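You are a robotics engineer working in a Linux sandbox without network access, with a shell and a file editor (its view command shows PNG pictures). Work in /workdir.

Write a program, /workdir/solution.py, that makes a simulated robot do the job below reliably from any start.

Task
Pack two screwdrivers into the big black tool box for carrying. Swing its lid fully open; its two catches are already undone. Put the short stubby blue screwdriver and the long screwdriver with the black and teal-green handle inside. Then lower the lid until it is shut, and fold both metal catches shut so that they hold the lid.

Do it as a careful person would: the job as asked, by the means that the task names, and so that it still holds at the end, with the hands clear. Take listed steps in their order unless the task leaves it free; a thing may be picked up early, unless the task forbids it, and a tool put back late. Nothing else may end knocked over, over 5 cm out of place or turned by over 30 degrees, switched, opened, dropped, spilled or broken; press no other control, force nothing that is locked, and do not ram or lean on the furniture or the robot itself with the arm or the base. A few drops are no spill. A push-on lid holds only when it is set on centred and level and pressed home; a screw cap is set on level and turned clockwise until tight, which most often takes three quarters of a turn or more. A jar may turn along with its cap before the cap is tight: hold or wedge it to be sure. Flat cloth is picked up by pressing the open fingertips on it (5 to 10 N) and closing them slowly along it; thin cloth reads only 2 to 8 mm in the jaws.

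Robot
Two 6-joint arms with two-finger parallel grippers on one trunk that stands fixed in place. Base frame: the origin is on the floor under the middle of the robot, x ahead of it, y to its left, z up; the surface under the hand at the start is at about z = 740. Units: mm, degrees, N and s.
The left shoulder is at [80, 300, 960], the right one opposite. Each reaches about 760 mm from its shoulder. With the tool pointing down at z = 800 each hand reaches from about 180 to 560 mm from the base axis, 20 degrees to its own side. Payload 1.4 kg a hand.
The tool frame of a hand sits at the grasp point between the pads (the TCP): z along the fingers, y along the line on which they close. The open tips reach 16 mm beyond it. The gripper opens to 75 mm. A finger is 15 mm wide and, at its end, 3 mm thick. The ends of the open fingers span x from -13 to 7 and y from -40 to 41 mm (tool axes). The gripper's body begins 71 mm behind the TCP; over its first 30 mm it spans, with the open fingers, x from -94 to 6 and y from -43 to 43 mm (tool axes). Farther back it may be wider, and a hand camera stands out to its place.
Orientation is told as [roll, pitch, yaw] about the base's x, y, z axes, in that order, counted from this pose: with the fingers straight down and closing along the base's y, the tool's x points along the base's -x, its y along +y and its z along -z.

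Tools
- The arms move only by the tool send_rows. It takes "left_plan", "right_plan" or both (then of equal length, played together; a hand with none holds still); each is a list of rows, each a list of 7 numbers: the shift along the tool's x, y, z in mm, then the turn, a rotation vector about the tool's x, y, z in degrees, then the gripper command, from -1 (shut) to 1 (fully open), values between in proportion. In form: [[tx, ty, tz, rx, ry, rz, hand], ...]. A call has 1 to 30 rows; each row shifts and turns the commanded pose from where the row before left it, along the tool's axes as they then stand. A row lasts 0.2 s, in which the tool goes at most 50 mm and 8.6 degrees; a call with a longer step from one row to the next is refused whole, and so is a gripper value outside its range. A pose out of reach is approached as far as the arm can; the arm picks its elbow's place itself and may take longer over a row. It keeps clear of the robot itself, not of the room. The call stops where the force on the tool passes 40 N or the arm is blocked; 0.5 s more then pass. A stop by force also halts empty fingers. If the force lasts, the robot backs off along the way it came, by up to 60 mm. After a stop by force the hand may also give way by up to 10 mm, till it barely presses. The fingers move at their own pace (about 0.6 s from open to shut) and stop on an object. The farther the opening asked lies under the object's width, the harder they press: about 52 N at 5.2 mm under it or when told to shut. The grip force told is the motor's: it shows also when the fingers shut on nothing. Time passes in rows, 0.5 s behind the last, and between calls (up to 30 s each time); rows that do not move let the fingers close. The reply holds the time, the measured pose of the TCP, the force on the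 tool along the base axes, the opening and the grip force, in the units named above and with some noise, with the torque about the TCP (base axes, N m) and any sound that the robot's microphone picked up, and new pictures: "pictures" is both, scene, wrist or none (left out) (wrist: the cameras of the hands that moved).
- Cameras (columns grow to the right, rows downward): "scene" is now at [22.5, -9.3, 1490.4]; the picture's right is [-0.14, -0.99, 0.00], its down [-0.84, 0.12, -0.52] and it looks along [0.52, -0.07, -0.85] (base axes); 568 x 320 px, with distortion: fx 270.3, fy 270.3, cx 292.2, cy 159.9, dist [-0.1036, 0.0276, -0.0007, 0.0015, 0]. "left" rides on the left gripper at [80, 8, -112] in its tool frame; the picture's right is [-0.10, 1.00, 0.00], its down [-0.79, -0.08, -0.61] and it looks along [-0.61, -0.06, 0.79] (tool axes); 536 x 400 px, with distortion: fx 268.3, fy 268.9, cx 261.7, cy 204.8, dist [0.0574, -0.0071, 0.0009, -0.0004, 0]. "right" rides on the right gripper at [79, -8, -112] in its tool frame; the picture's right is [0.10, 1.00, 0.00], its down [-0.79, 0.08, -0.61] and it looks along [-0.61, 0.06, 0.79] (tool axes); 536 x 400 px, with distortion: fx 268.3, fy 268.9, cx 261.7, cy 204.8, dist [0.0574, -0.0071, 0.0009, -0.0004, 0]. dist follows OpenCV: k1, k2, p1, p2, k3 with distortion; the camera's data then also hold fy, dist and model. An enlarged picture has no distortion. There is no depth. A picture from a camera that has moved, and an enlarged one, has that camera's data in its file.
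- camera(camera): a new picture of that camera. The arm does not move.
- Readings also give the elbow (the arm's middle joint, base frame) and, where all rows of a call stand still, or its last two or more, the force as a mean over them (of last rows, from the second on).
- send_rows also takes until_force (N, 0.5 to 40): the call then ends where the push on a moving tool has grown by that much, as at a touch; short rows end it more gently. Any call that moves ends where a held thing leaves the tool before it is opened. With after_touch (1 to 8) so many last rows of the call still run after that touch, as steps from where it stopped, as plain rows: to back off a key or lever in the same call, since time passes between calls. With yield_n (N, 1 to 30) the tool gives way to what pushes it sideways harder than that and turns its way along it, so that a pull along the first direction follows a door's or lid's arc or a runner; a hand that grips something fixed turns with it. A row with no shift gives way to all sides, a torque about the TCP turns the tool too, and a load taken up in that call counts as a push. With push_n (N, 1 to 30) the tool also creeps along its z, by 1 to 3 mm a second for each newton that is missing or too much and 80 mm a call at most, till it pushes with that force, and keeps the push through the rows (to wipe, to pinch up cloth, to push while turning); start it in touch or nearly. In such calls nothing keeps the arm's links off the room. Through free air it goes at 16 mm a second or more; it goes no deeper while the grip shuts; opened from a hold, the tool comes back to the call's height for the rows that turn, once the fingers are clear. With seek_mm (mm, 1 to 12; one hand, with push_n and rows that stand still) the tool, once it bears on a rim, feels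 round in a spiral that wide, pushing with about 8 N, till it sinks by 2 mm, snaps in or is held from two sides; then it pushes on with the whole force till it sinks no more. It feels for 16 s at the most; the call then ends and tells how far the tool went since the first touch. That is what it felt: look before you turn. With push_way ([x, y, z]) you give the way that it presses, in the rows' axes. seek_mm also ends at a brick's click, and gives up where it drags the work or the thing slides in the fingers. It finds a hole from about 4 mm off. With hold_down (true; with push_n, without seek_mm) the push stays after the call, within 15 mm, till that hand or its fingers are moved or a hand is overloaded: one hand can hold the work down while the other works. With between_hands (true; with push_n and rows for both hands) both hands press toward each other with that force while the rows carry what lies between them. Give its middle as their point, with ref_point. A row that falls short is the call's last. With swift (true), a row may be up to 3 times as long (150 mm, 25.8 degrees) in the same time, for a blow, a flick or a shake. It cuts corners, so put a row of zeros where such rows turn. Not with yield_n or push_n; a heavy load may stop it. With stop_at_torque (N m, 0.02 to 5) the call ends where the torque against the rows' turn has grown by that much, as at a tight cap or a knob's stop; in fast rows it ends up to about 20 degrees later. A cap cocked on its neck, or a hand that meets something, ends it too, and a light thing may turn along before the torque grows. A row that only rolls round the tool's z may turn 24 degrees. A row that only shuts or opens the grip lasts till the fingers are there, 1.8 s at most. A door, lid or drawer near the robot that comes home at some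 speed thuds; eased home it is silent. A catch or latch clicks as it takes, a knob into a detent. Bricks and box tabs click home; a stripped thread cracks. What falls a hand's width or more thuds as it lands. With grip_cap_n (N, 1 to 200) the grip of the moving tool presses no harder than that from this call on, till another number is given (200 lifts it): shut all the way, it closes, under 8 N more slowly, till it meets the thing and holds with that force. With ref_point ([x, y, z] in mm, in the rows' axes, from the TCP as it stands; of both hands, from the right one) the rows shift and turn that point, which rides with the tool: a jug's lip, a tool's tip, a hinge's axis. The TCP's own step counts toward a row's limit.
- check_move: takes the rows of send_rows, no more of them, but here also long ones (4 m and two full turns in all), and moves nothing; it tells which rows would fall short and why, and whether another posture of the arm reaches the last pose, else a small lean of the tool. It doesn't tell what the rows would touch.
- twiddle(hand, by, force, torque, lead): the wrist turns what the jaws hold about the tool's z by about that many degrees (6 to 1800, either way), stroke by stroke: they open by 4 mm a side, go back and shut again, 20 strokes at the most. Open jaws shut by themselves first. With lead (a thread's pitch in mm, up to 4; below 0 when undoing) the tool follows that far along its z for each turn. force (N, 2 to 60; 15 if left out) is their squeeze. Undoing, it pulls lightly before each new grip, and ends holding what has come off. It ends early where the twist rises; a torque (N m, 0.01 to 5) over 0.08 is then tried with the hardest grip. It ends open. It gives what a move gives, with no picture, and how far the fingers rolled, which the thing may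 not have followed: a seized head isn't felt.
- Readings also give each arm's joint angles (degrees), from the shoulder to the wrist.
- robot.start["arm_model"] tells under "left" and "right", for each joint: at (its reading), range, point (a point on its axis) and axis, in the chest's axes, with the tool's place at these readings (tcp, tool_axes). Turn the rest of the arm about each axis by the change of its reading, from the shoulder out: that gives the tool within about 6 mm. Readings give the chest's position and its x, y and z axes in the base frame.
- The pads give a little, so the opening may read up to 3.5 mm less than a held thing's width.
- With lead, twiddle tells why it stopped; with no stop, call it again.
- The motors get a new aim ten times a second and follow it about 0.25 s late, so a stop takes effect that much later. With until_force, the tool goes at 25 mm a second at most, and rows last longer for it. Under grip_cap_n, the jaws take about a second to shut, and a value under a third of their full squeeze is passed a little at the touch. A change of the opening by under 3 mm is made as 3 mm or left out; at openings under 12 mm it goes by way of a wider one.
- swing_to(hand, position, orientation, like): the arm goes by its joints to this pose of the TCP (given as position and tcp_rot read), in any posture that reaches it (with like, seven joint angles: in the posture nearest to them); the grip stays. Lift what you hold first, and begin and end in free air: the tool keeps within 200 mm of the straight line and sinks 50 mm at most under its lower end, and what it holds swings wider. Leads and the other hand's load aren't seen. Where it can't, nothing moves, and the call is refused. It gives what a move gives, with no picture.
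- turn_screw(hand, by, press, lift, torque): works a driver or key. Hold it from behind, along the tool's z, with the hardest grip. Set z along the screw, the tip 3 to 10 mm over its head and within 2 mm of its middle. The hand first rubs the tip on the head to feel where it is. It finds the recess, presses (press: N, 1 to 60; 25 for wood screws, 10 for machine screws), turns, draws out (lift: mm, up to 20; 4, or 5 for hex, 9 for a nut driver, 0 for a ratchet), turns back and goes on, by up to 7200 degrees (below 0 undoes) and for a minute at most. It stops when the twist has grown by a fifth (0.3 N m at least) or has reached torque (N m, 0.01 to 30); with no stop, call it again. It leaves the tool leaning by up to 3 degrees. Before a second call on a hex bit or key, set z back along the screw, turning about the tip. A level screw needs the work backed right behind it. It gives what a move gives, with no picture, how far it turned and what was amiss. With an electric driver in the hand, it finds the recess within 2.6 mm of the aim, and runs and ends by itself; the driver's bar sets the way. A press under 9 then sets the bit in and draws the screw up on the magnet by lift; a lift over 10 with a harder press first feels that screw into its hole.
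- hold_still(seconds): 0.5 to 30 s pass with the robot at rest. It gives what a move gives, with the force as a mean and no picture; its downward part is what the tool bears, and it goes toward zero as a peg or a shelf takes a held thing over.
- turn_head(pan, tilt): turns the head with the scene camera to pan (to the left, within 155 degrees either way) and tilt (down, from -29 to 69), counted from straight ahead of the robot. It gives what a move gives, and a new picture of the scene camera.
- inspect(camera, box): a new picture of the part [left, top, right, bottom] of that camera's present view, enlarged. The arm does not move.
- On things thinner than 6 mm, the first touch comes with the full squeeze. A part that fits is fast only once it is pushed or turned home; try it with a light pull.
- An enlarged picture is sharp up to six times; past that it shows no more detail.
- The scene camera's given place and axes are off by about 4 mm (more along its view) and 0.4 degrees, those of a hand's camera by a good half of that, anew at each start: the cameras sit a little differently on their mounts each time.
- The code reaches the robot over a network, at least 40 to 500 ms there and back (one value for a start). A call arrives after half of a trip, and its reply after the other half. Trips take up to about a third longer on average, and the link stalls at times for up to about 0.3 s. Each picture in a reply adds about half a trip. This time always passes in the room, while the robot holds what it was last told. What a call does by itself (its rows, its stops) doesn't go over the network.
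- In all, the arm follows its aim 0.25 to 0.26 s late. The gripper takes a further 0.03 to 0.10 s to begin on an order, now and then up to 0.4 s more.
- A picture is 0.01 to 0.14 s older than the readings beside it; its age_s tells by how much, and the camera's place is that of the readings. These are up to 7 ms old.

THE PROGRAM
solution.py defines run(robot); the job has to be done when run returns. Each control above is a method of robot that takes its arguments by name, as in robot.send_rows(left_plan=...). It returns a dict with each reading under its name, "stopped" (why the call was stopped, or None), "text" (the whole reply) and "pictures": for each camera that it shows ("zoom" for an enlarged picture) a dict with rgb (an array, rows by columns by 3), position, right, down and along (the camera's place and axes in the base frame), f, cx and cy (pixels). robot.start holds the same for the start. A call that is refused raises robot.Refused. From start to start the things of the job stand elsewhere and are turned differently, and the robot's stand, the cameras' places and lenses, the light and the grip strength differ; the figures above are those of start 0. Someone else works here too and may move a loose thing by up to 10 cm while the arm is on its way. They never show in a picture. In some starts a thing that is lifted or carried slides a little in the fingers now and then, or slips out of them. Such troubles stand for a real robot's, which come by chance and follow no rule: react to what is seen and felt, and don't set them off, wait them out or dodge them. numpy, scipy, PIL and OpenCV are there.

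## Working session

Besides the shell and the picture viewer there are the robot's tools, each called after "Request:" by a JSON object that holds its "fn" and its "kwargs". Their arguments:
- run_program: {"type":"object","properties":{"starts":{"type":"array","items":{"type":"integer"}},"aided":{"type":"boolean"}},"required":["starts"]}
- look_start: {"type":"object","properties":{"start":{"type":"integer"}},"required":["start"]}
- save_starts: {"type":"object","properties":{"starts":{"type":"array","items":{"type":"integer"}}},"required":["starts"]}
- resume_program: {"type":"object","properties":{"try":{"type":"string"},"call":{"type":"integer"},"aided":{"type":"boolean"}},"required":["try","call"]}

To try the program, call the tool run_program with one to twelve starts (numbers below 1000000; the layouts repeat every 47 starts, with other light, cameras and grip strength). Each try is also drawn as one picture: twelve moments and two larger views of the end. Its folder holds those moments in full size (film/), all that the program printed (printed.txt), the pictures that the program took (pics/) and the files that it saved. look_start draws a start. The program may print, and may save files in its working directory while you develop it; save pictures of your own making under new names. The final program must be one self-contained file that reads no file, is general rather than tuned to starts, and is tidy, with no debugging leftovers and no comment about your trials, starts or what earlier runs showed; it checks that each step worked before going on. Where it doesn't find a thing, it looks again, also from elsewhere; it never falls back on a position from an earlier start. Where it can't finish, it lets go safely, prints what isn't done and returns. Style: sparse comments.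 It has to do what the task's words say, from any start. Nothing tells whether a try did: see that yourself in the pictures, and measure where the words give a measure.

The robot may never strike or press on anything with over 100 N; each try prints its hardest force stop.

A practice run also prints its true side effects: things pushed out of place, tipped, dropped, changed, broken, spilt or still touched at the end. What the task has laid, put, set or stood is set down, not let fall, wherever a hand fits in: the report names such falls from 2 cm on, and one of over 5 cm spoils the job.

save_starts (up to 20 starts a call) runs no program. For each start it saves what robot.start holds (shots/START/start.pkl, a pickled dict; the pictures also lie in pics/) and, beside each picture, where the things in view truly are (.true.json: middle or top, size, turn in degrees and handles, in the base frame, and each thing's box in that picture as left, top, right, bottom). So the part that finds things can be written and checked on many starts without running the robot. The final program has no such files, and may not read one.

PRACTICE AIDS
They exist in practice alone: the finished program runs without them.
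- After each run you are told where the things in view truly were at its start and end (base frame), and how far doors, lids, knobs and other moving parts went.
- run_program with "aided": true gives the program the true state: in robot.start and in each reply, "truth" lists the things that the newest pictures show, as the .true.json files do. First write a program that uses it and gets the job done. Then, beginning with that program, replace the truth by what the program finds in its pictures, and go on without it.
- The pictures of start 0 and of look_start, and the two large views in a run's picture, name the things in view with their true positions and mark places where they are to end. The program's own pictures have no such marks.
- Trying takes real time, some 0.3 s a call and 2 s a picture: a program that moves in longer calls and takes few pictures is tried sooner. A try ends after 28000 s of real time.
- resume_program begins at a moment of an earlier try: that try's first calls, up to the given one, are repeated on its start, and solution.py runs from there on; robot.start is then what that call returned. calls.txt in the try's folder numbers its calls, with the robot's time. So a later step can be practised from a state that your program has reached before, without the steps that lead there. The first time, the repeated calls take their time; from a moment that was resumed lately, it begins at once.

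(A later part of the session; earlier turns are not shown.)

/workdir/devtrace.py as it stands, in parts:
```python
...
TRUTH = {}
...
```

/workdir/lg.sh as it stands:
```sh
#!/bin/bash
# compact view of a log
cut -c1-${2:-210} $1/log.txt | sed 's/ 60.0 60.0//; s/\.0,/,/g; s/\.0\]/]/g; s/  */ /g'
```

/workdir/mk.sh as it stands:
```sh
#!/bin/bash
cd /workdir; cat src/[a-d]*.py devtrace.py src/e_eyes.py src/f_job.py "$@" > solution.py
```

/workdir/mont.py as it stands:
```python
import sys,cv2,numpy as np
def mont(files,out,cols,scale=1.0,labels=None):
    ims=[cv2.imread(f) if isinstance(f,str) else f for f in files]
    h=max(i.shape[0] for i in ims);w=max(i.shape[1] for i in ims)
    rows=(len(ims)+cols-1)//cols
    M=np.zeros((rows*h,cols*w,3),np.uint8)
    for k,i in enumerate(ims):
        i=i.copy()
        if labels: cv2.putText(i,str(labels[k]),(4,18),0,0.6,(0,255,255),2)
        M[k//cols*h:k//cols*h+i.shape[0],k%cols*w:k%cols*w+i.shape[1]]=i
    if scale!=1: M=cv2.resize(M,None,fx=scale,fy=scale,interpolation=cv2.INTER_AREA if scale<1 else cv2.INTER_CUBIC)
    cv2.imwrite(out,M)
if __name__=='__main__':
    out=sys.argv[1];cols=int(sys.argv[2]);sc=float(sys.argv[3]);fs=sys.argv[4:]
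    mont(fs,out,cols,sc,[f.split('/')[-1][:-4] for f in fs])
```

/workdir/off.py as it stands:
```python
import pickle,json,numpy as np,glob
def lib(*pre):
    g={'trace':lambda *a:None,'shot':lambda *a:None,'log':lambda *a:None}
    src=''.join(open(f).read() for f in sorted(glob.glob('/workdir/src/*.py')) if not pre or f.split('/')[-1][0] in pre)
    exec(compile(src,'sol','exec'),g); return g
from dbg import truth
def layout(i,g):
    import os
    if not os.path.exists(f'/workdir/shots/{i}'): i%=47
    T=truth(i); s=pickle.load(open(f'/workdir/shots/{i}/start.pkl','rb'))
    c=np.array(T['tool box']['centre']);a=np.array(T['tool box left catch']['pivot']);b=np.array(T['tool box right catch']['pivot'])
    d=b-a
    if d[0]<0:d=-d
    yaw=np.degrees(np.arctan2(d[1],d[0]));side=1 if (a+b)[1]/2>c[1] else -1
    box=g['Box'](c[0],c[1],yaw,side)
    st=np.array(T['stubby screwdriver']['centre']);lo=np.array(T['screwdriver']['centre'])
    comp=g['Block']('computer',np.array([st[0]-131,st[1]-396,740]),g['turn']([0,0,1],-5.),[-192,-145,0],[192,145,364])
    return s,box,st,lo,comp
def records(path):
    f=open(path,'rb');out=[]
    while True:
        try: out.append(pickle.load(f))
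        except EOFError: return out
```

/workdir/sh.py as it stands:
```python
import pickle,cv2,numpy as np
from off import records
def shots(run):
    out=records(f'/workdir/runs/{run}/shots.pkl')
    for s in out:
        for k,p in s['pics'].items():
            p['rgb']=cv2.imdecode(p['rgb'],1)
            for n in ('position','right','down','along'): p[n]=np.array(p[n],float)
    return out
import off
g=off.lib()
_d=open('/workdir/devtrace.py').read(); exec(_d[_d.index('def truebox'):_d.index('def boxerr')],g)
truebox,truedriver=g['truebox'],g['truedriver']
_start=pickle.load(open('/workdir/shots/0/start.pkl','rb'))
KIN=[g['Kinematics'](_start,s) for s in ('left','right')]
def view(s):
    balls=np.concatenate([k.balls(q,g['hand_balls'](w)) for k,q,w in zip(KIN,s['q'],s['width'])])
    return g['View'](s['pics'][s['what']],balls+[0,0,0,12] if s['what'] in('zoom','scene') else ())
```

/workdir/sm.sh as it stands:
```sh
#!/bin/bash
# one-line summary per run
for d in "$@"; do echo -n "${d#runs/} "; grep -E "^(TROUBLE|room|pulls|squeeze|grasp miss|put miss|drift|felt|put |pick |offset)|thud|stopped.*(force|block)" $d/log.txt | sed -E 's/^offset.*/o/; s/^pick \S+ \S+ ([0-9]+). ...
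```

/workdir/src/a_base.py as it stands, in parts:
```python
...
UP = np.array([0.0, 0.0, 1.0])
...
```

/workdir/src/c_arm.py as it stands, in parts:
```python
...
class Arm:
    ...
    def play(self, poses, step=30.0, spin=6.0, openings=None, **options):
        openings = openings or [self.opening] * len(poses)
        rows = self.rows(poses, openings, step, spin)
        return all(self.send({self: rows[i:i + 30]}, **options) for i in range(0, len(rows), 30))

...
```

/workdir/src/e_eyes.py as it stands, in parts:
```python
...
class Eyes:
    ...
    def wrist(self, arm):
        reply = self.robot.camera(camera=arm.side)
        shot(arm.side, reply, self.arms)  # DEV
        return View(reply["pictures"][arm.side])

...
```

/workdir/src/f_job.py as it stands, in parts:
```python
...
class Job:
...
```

Request:
{"fn": "run_program", "kwargs": {"starts": [123,130], "aided": true}}

```text
start 123: the program ran to its end; ended at 429 s after 156 calls; force stops 0; side effects: none; picture: runs/050_start123/film.png
truly, at the start (base frame, mm): tool box lid middle [592.0, 95.0, 896.0], turned to -0.0 degrees (shut 0.0, open 105.0); stubby screwdriver middle [560.0, -140.0, 755.0], turned 90.0 degrees; tool box middle [592.0, 100.0, 801.0], turned 0.0 degrees; screwdriver middle [426.0, -227.0, 756.0], turned 94.0 degrees; tool box left catch middle [482.0, -27.0, 835.0], turned to 60.0 degrees (shut 0.0, open 60.0); tool box right catch middle [702.0, -27.0, 835.0], turned to 60.0 degrees (shut 0.0, open 60.0); washer bag middle [398.0, -310.0, 748.0]; washer middle [401.0, -287.0, 741.0], turned 90.0 degrees; washer middle [390.0, -275.0, 741.0], turned 90.0 degrees; dusting brush middle [355.0, 320.0, 748.0], turned -178.0 degrees; fan connector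 middle [452.0, -335.0, 743.0], turned 173.0 degrees; fan lead middle [483.0, -272.0, 742.0]; sponge middle [320.0, 420.0, 756.0]; case fan rotor middle [542.0, -307.0, 753.0], turned to -0.0 degrees (shut 0.0, open 360.0); case fan middle [542.0, -307.0, 752.0], turned 118.0 degrees; drive dock middle [556.0, 350.0, 773.0], turned 90.0 degrees
truly, at the end (base frame, mm): tool box lid middle [594.0, 82.0, 896.0], turned to -0.0 degrees (shut 0.0, open 105.0); tool box middle [594.0, 87.0, 801.0], turned 4.0 degrees; tool box left catch middle [492.0, -30.0, 854.0], turned to 0.0 degrees (shut 0.0, open 60.0); tool box right catch middle [711.0, -14.0, 854.0], turned to 0.0 degrees (shut 0.0, open 60.0); central radiator screw middle [410.0, -408.0, 989.0], turned to 720.0 degrees (shut 720.0, open 0.0); washer bag middle [398.0, -310.0, 748.0]; sponge middle [320.0, 420.0, 756.0]; dusting brush middle [355.0, 320.0, 748.0], turned -178.0 degrees; washer middle [390.0, -275.0, 741.0], turned 90.0 degrees; front radiator screw middle [522.0, -418.0, 989.0], turned to 720.0 degrees (shut 720.0, open 0.0); computer middle [429.0, -536.0, 922.0], turned 85.0 degrees; warranty leaflet middle [337.0, -161.0, 740.0], its own corners [[384.0, -222.0, 740.0], [381.0, -97.0, 741.0], [291.0, -100.0, 740.0], [294.0, -225.0, 740.0]], 100% lying open; fan connector middle [452.0, -335.0, 743.0], turned 173.0 degrees; supply switch middle [271.0, -524.0, 800.0], turned to -10.0 degrees (shut -10.0, open 10.0); fan lead middle [483.0, -272.0, 742.0]; spray bottle middle [325.0, 575.0, 875.0], turned 110.0 degrees
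truly, parts that move: tool box lid turns from 0 (shut) to 105 (open) degrees: -0 at the start, -0 to 105 on the way, -0 at the end; tool box left catch turns from 0 (shut) to 60 (open) degrees: 60 at the start, 0 to 60 on the way, 0 at the end; tool box right catch turns from 0 (shut) to 60 (open) degrees: 60 at the start, 0 to 60 on the way, 0 at the end; case fan rotor turns from 0 (shut) to 360 (open) degrees: -0 at the start, -0 to -0 on the way, -0 at the end; central radiator screw turns from 720 (shut) to 0 (open) degrees: 720 at the start, 720 to 720 on the way, 720 at the end; dock switch turns from -10 (shut) to 10 (open) degrees: -10 at the start, -10 to -10 on the way, -10 at the end; speed dial turns from 0 (shut) to 270 (open) degrees: 0 at the start, 0 to 0 on the way, 0 at the end; tester switch turns from -10 (shut) to 10 (open) degrees: -10 at the start, -10 to -10 on the way, -10 at the end
Hitch: the lid does not lift this way.
Both screwdrivers are in the box, its lid is shut and both catches have clicked.

start 130: the program ran to its end; ended at 460 s after 166 calls; force stops 0; side effects: none; picture: runs/050_start130/film.png
truly, at the start (base frame, mm): tool box lid middle [628.0, 77.0, 896.0], turned to -0.0 degrees (shut 0.0, open 105.0); stubby screwdriver middle [560.0, -140.0, 755.0], turned 90.0 degrees; tool box middle [628.0, 82.0, 801.0], turned 1.0 degrees; screwdriver middle [426.0, -227.0, 756.0], turned 94.0 degrees; tool box left catch middle [521.0, -48.0, 835.0], turned to 60.0 degrees (shut 0.0, open 60.0); tool box right catch middle [741.0, -42.0, 835.0], turned to 60.0 degrees (shut 0.0, open 60.0); washer bag middle [398.0, -310.0, 748.0]; washer middle [401.0, -287.0, 741.0], turned 90.0 degrees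; washer middle [390.0, -275.0, 741.0], turned 90.0 degrees; dusting brush middle [355.0, 320.0, 748.0], turned -178.0 degrees; fan connector middle [452.0, -335.0, 743.0], turned 173.0 degrees; fan lead middle [483.0, -272.0, 742.0]; sponge middle [320.0, 420.0, 756.0]; case fan rotor middle [542.0, -307.0, 753.0], turned to -0.0 degrees (shut 0.0, open 360.0); case fan middle [542.0, -307.0, 752.0], turned 118.0 degrees; drive dock middle [556.0, 350.0, 773.0], turned 90.0 degrees
truly, at the end (base frame, mm): tool box lid middle [631.0, 62.0, 896.0], turned to -0.0 degrees (shut 0.0, open 105.0); tool box middle [631.0, 67.0, 801.0], turned -1.0 degrees; tool box left catch middle [519.0, -41.0, 854.0], turned to 0.0 degrees (shut 0.0, open 60.0); tool box right catch middle [739.0, -44.0, 854.0], turned to 0.0 degrees (shut 0.0, open 60.0); central radiator screw middle [410.0, -408.0, 989.0], turned to 720.0 degrees (shut 720.0, open 0.0); dusting brush middle [355.0, 320.0, 748.0], turned -178.0 degrees; sponge middle [320.0, 420.0, 756.0]; washer bag middle [398.0, -310.0, 748.0]; washer middle [390.0, -275.0, 741.0], turned 90.0 degrees; warranty leaflet middle [333.0, -162.0, 740.0], its own corners [[382.0, -221.0, 740.0], [373.0, -97.0, 741.0], [284.0, -103.0, 740.0], [292.0, -228.0, 740.0]], 100% lying open; computer middle [429.0, -536.0, 922.0], turned 85.0 degrees; fan connector middle [452.0, -335.0, 743.0], turned 173.0 degrees; spray bottle middle [325.0, 575.0, 875.0], turned 110.0 degrees; supply switch middle [271.0, -524.0, 800.0], turned to -10.0 degrees (shut -10.0, open 10.0); fan lead middle [483.0, -272.0, 742.0]; memory module middle [421.0, -553.0, 869.0], turned 85.0 degrees
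truly, parts that move: tool box lid turns from 0 (shut) to 105 (open) degrees: -0 at the start, -0 to 105 on the way, -0 at the end; tool box left catch turns from 0 (shut) to 60 (open) degrees: 60 at the start, 0 to 60 on the way, 0 at the end; tool box right catch turns from 0 (shut) to 60 (open) degrees: 60 at the start, 0 to 60 on the way, 0 at the end; case fan rotor turns from 0 (shut) to 360 (open) degrees: -0 at the start, -0 to -0 on the way, -0 at the end; central radiator screw turns from 720 (shut) to 0 (open) degrees: 720 at the start, 720 to 720 on the way, 720 at the end; dock switch turns from -10 (shut) to 10 (open) degrees: -10 at the start, -10 to -10 on the way, -10 at the end; speed dial turns from 0 (shut) to 270 (open) degrees: 0 at the start, 0 to 0 on the way, 0 at the end; socket lever turns from 0 (shut) to 110 (open) degrees: -0 at the start, -0 to -0 on the way, -0 at the end
Hitch: the lid does not lift this way.
Hitch: the right hand lost its hold.
Both screwdrivers are in the box, its lid is shut and both catches have clicked.
```

```bash
cd /workdir && ./sm.sh runs/050*; grep -h hinge runs/050*/log.txt; n=$(grep -n "lost its hold" runs/050_start130/log.txt | head -1 | cut -d: -f1); ./lg.sh runs/050_start130 200 | sed -n "$((n-12)),$((n+22))p" | grep -v "^ fit"
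```

```text
050_start123 o <lid does not lift this way> o pick0 gz0 put0 pz1 pick0 gz0 put3 pz-2 o THUD313 s95:1 s95:2 drift [ 2 -9 0 ] 
050_start130 o <lid does not lift this way> o pick3 gz-2 put0 pz9 pick0 gz-5 <right hand lost its hold> pick1 gz-5 put8 pz-3 o s95:1 s95:2 drift [ 4 -15 0 ] 
hinge 7.0
hinge 27.8
hinge 8.5
hinge 30.5
 r t209.7 p[ 307 -234 821] lag[-1 0 -2] F[ 3 2 -1] w54.5 box [633, 66] -2.0 105.0 scre[ 426 -227 756]94/89 
sighted [ 358.6 -229.4 756.4] 4 ERR [2.5 2.5 0.4] -0.1
 r t212.6 p[ 314 -234 780] lag[0 0 1] F[0 0 2] w54.5 box [633, 66] -2.0 105.0 scre[ 426 -227 756]94/89 
 r t213.8 p[ 318 -232 784] lag[-4 -2 -4] F[ 3 0 -3] w54.5 box [633, 66] -2.0 105.0 scre[ 426 -227 756]94/89 
 r t216.1 p[ 319 -233 752] lag[1 0 2] F[-2 0 2] w54.5 box [633, 66] -2.0 105.0 scre[ 426 -227 756]94/89 
 r t217.0 p[ 319 -233 753] lag[0 0 0] F[1 1 1] w54.5 box [633, 66] -2.0 105.0 scre[ 426 -227 756]94/89 
 r t218.8 p[ 319 -232 753] lag[0 0 0] F[ 1 1 -1] w29.4 box [633, 66] -2.0 105.0 scre[ 426 -227 756]95/89 
grasp miss [-3.4 -0.6 -5.6]
 r t220.7 p[ 314 -233 799] lag[ -1 -1 -39] F[0 0 0] w0.0 box [633, 66] -2.0 105.0 scre[ 421 -228 756]95/89 stopped in row 5 (right hand): the held thing left the tool; the commanded 
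TROUBLE the right hand lost its hold
 seen box [633.8 66.7] -1.6 105.0 51 [34, 32, 32, 51, 49, 49] ERR [0.8 0.7] -0.0 0.0
located long screwdriver [ 350.2 -229.7 756.4] 7 ERR [-1.1 4.4 0.4] 1.7
 seen box [633.3 66.5] -1.6 105.0 51 [34, 32, 32, 51, 49, 49] ERR [0.3 0.5] -0.1 0.0
pick long screwdriver 1.1 18 -36.0 [4. 2.9 1.1]
 r t251.1 p[ 315 -233 799] lag[0 0 0] F[0 1 0] w53.6 box [633, 66] -2.0 105.0 scre[ 421 -228 756]95/89 
 r t252.8 p[ 307 -236 825] lag[ 1 1 -1] F[1 1 0] w53.6 box [633, 66] -2.0 105.0 scre[ 421 -228 756]95/89 
sighted [ 354.1 -233. 754.7] 5 ERR [ 2.8 1.1 -1.3] 0.1
 r t255.5 p[ 312 -238 782] lag[2 1 3] F[-1 1 1] w53.6 box [633, 66] -2.0 105.0 scre[ 421 -228 756]95/89 
 r t257.6 p[ 315 -236 752] lag[0 0 2] F[-2 0 5] w53.6 box [633, 66] -2.0 105.0 scre[ 421 -228 756]95/89 
 r t258.4 p[ 315 -236 752] lag[0 0 0] F[-2 -1 2] w53.6 box [633, 66] -2.0 105.0 scre[ 421 -228 756]95/89 
 r t260.2 p[ 315 -236 752] lag[0 0 0] F[ 0 -1 1] w29.7 box [633, 66] -2.0 105.0 scre[ 421 -227 756]97/89 
grasp miss [-2.8 -0.3 -5.2]
 r t262.5 p[ 305 -240 830] lag[-8 -1 -6] F[ 0 1 -3] w29.7 box [633, 66] -2.0 105.0 scre[ 410 -229 833]97/90 
 seen box [633.4 66.6] -1.6 105.0 51 [51, 49, 49] ERR [0.4 0.6] -0.0 0.0
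put 8.6 [ -6.4 -5. 8.7 -108.8 11.7 -23.8 13.4]
 r t271.9 p[506 51 905] lag[-3 -3 -3] F[-10 -9 -4] w29.7 box [633, 66] -2.0 105.0 scre[614 31 913]86/84 
 r t273.1 p[506 62 905] lag[-3 -3 -3] F[-4 -4 -2] w29.7 box [633, 66] -2.0 105.0 scre[614 40 912]85/84 
 r t274.2 p[506 61 900] lag[ -4 -4 -18] F[ 4 3 -1] w29.7 box [633, 66] -2.0 105.0 scre[614 40 906]85/84 
```

```bash
cd /workdir && cat > r7.py <<'E'
import sys,glob
from sh import *
from mont import mont
ims=[];lab=[]
for run in sys.argv[1:]:
    S=shots(run)
    for i,s in enumerate(S):
        if s['what']=='right' and 25<s['width'][1]<35 and 'screwdriver' in s['truth'] and s['truth']['screwdriver']['centre'][2]>790 and s['p'][1][2]<860 and s['p'][1][1]<-130:
            ims.append(s['pics']['right']['rgb'][100:330,150:390,::-1].copy()); lab.append(run[-3:]); break
mont(ims,'m.png',4,1.25,lab)
E
OMP_NUM_THREADS=1 python r7.py 050_start130 031_start108 031_start109 035_start157 050_start123 049_start120 049_start122 049_start124; grep -n "" runs/050_start130/calls.txt | sed -n '62,80p' | cut -c1-150
```

```text
62:62 169.8 s send_rows
63:63 170.0 s camera
64:64 171.5 s inspect
65:65 176.6 s inspect
66:66 201.7 s send_rows
67:67 208.5 s send_rows
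68:68 209.7 s send_rows
69:69 209.9 s camera
70:70 212.6 s send_rows
71:71 213.8 s send_rows
72:72 216.1 s send_rows
73:73 217.0 s send_rows
74:74 218.8 s send_rows
75:75 220.7 s send_rows
76:76 220.8 s inspect
77:77 222.3 s inspect
78:78 226.1 s inspect
79:79 251.1 s send_rows
80:80 252.8 s send_rows
```

View /workdir/m.png

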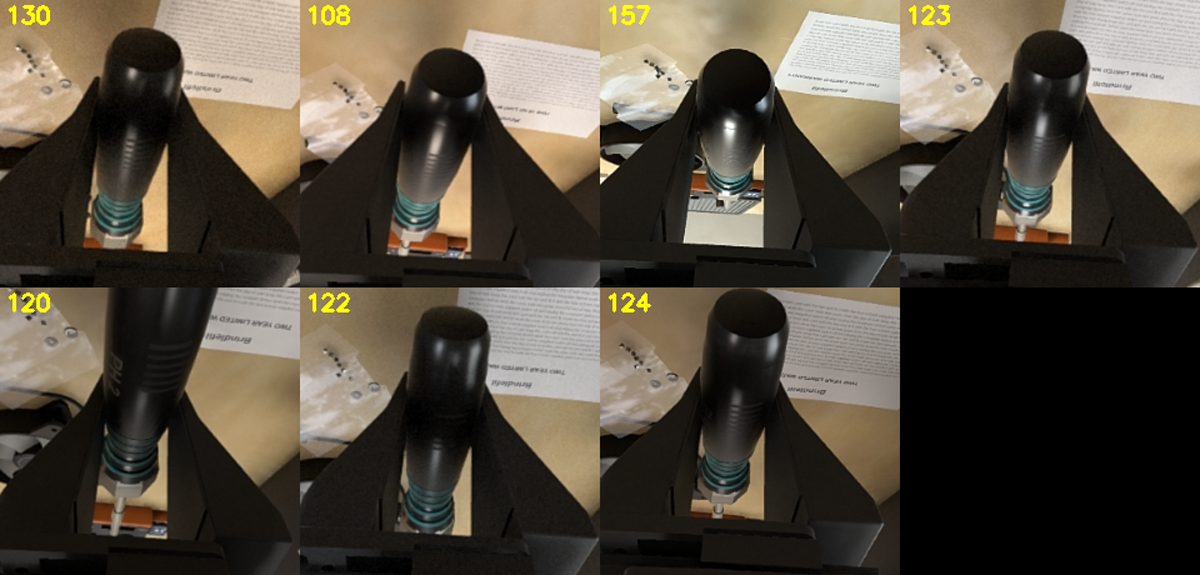

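```bash
cd /workdir && cat > x.py <<'E'

def run(robot):
    job = Job(robot); arm = job.right
    arm.opening = 0
    job.eyes.wrist(arm)
    p, R = arm.p, arm.R
    for k in range(1, 9):
        arm.play([(p + 10 * k * UP, R)], step=10)
        job.eyes.wrist(arm)
        t = TRUTH['screwdriver']
        print(k, np.round(arm.p), arm.width, arm.reply['right_finger_force'], t['centre'], t['tilt'], arm.reply['stopped'])
E
./mk.sh x.py
```

```text
(no output)
```

Request:
{"fn": "resume_program", "kwargs": {"try": "050_start130", "call": 74, "aided": true}}

```text
start 130: the program ran to its end; ended at 228 s after 17 calls; force stops 0; side effects: green driver is still touched; picture: runs/051_start130/film.png
truly, at the start (base frame, mm): tool box lid middle [628.0, 77.0, 896.0], turned to -0.0 degrees (shut 0.0, open 105.0); stubby screwdriver middle [560.0, -140.0, 755.0], turned 90.0 degrees; tool box middle [628.0, 82.0, 801.0], turned 1.0 degrees; screwdriver middle [426.0, -227.0, 756.0], turned 94.0 degrees; tool box left catch middle [521.0, -48.0, 835.0], turned to 60.0 degrees (shut 0.0, open 60.0); tool box right catch middle [741.0, -42.0, 835.0], turned to 60.0 degrees (shut 0.0, open 60.0); washer bag middle [398.0, -310.0, 748.0]; washer middle [401.0, -287.0, 741.0], turned 90.0 degrees; washer middle [390.0, -275.0, 741.0], turned 90.0 degrees; dusting brush middle [355.0, 320.0, 748.0], turned -178.0 degrees; fan connector middle [452.0, -335.0, 743.0], turned 173.0 degrees; fan lead middle [483.0, -272.0, 742.0]; sponge middle [320.0, 420.0, 756.0]; case fan rotor middle [542.0, -307.0, 753.0], turned to -0.0 degrees (shut 0.0, open 360.0); case fan middle [542.0, -307.0, 752.0], turned 118.0 degrees; drive dock middle [556.0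, 350.0, 773.0], turned 90.0 degrees
truly, at the end (base frame, mm): tool box lid middle [638.0, 226.0, 959.0], turned to 105.0 degrees (shut 0.0, open 105.0); stubby screwdriver middle [676.0, 80.0, 759.0], turned 75.0 degrees; tool box middle [633.0, 66.0, 801.0], turned -2.0 degrees; screwdriver middle [418.0, -229.0, 821.0], turned 95.0 degrees; tool box left catch middle [520.0, -58.0, 835.0], turned to 60.0 degrees (shut 0.0, open 60.0); tool box right catch middle [740.0, -64.0, 835.0], turned to 60.0 degrees (shut 0.0, open 60.0); warranty leaflet middle [333.0, -162.0, 740.0], its own corners [[382.0, -221.0, 740.0], [373.0, -97.0, 741.0], [284.0, -103.0, 740.0], [292.0, -228.0, 740.0]], 100% lying open; washer middle [390.0, -275.0, 741.0], turned 90.0 degrees; washer middle [401.0, -287.0, 741.0], turned 90.0 degrees; washer bag middle [398.0, -310.0, 748.0]; fan connector middle [452.0, -335.0, 743.0], turned 173.0 degrees; fan lead middle [483.0, -272.0, 742.0]; dusting brush middle [355.0, 320.0, 748.0], turned -178.0 degrees; sponge middle [320.0, 420.0, 756.0]; case fan rotor middle [542.0, -307.0, 753.0], turned to -0.0 degrees (shut 0.0, open 360.0); case fan middle [542.0, -307.0, 752.0], turned 118.0 degrees
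truly, parts that move: tool box lid turns from 0 (shut) to 105 (open) degrees: -0 at the start, -0 to 105 on the way, 105 at the end; tool box left catch turns from 0 (shut) to 60 (open) degrees: 60 at the start, 60 to 60 on the way, 60 at the end; tool box right catch turns from 0 (shut) to 60 (open) degrees: 60 at the start, 60 to 60 on the way, 60 at the end; case fan rotor turns from 0 (shut) to 360 (open) degrees: -0 at the start, -0 to -0 on the way, -0 at the end; speed dial turns from 0 (shut) to 270 (open) degrees: 0 at the start, 0 to 0 on the way, 0 at the end
1 [ 315. -234.  758.] 30.6 0.1 [421.0, -228.0, 756.0] 89 None
2 [ 310. -235.  765.] 29.7 49.7 [416.0, -229.0, 762.0] 90 None
3 [ 312. -234.  776.] 29.7 49.9 [418.0, -229.0, 773.0] 90 None
4 [ 311. -235.  785.] 29.7 49.8 [417.0, -229.0, 782.0] 90 None
5 [ 313. -235.  795.] 29.7 49.8 [418.0, -229.0, 792.0] 90 None
6 [ 312. -235.  804.] 29.7 50.0 [418.0, -229.0, 801.0] 90 None
7 [ 312. -235.  815.] 29.7 50.3 [417.0, -229.0, 811.0] 90 None
8 [ 312. -235.  824.] 29.7 49.7 [418.0, -229.0, 821.0] 90 None
```

```bash
cd /workdir && ./mk.sh
```

```text
(no output)
```

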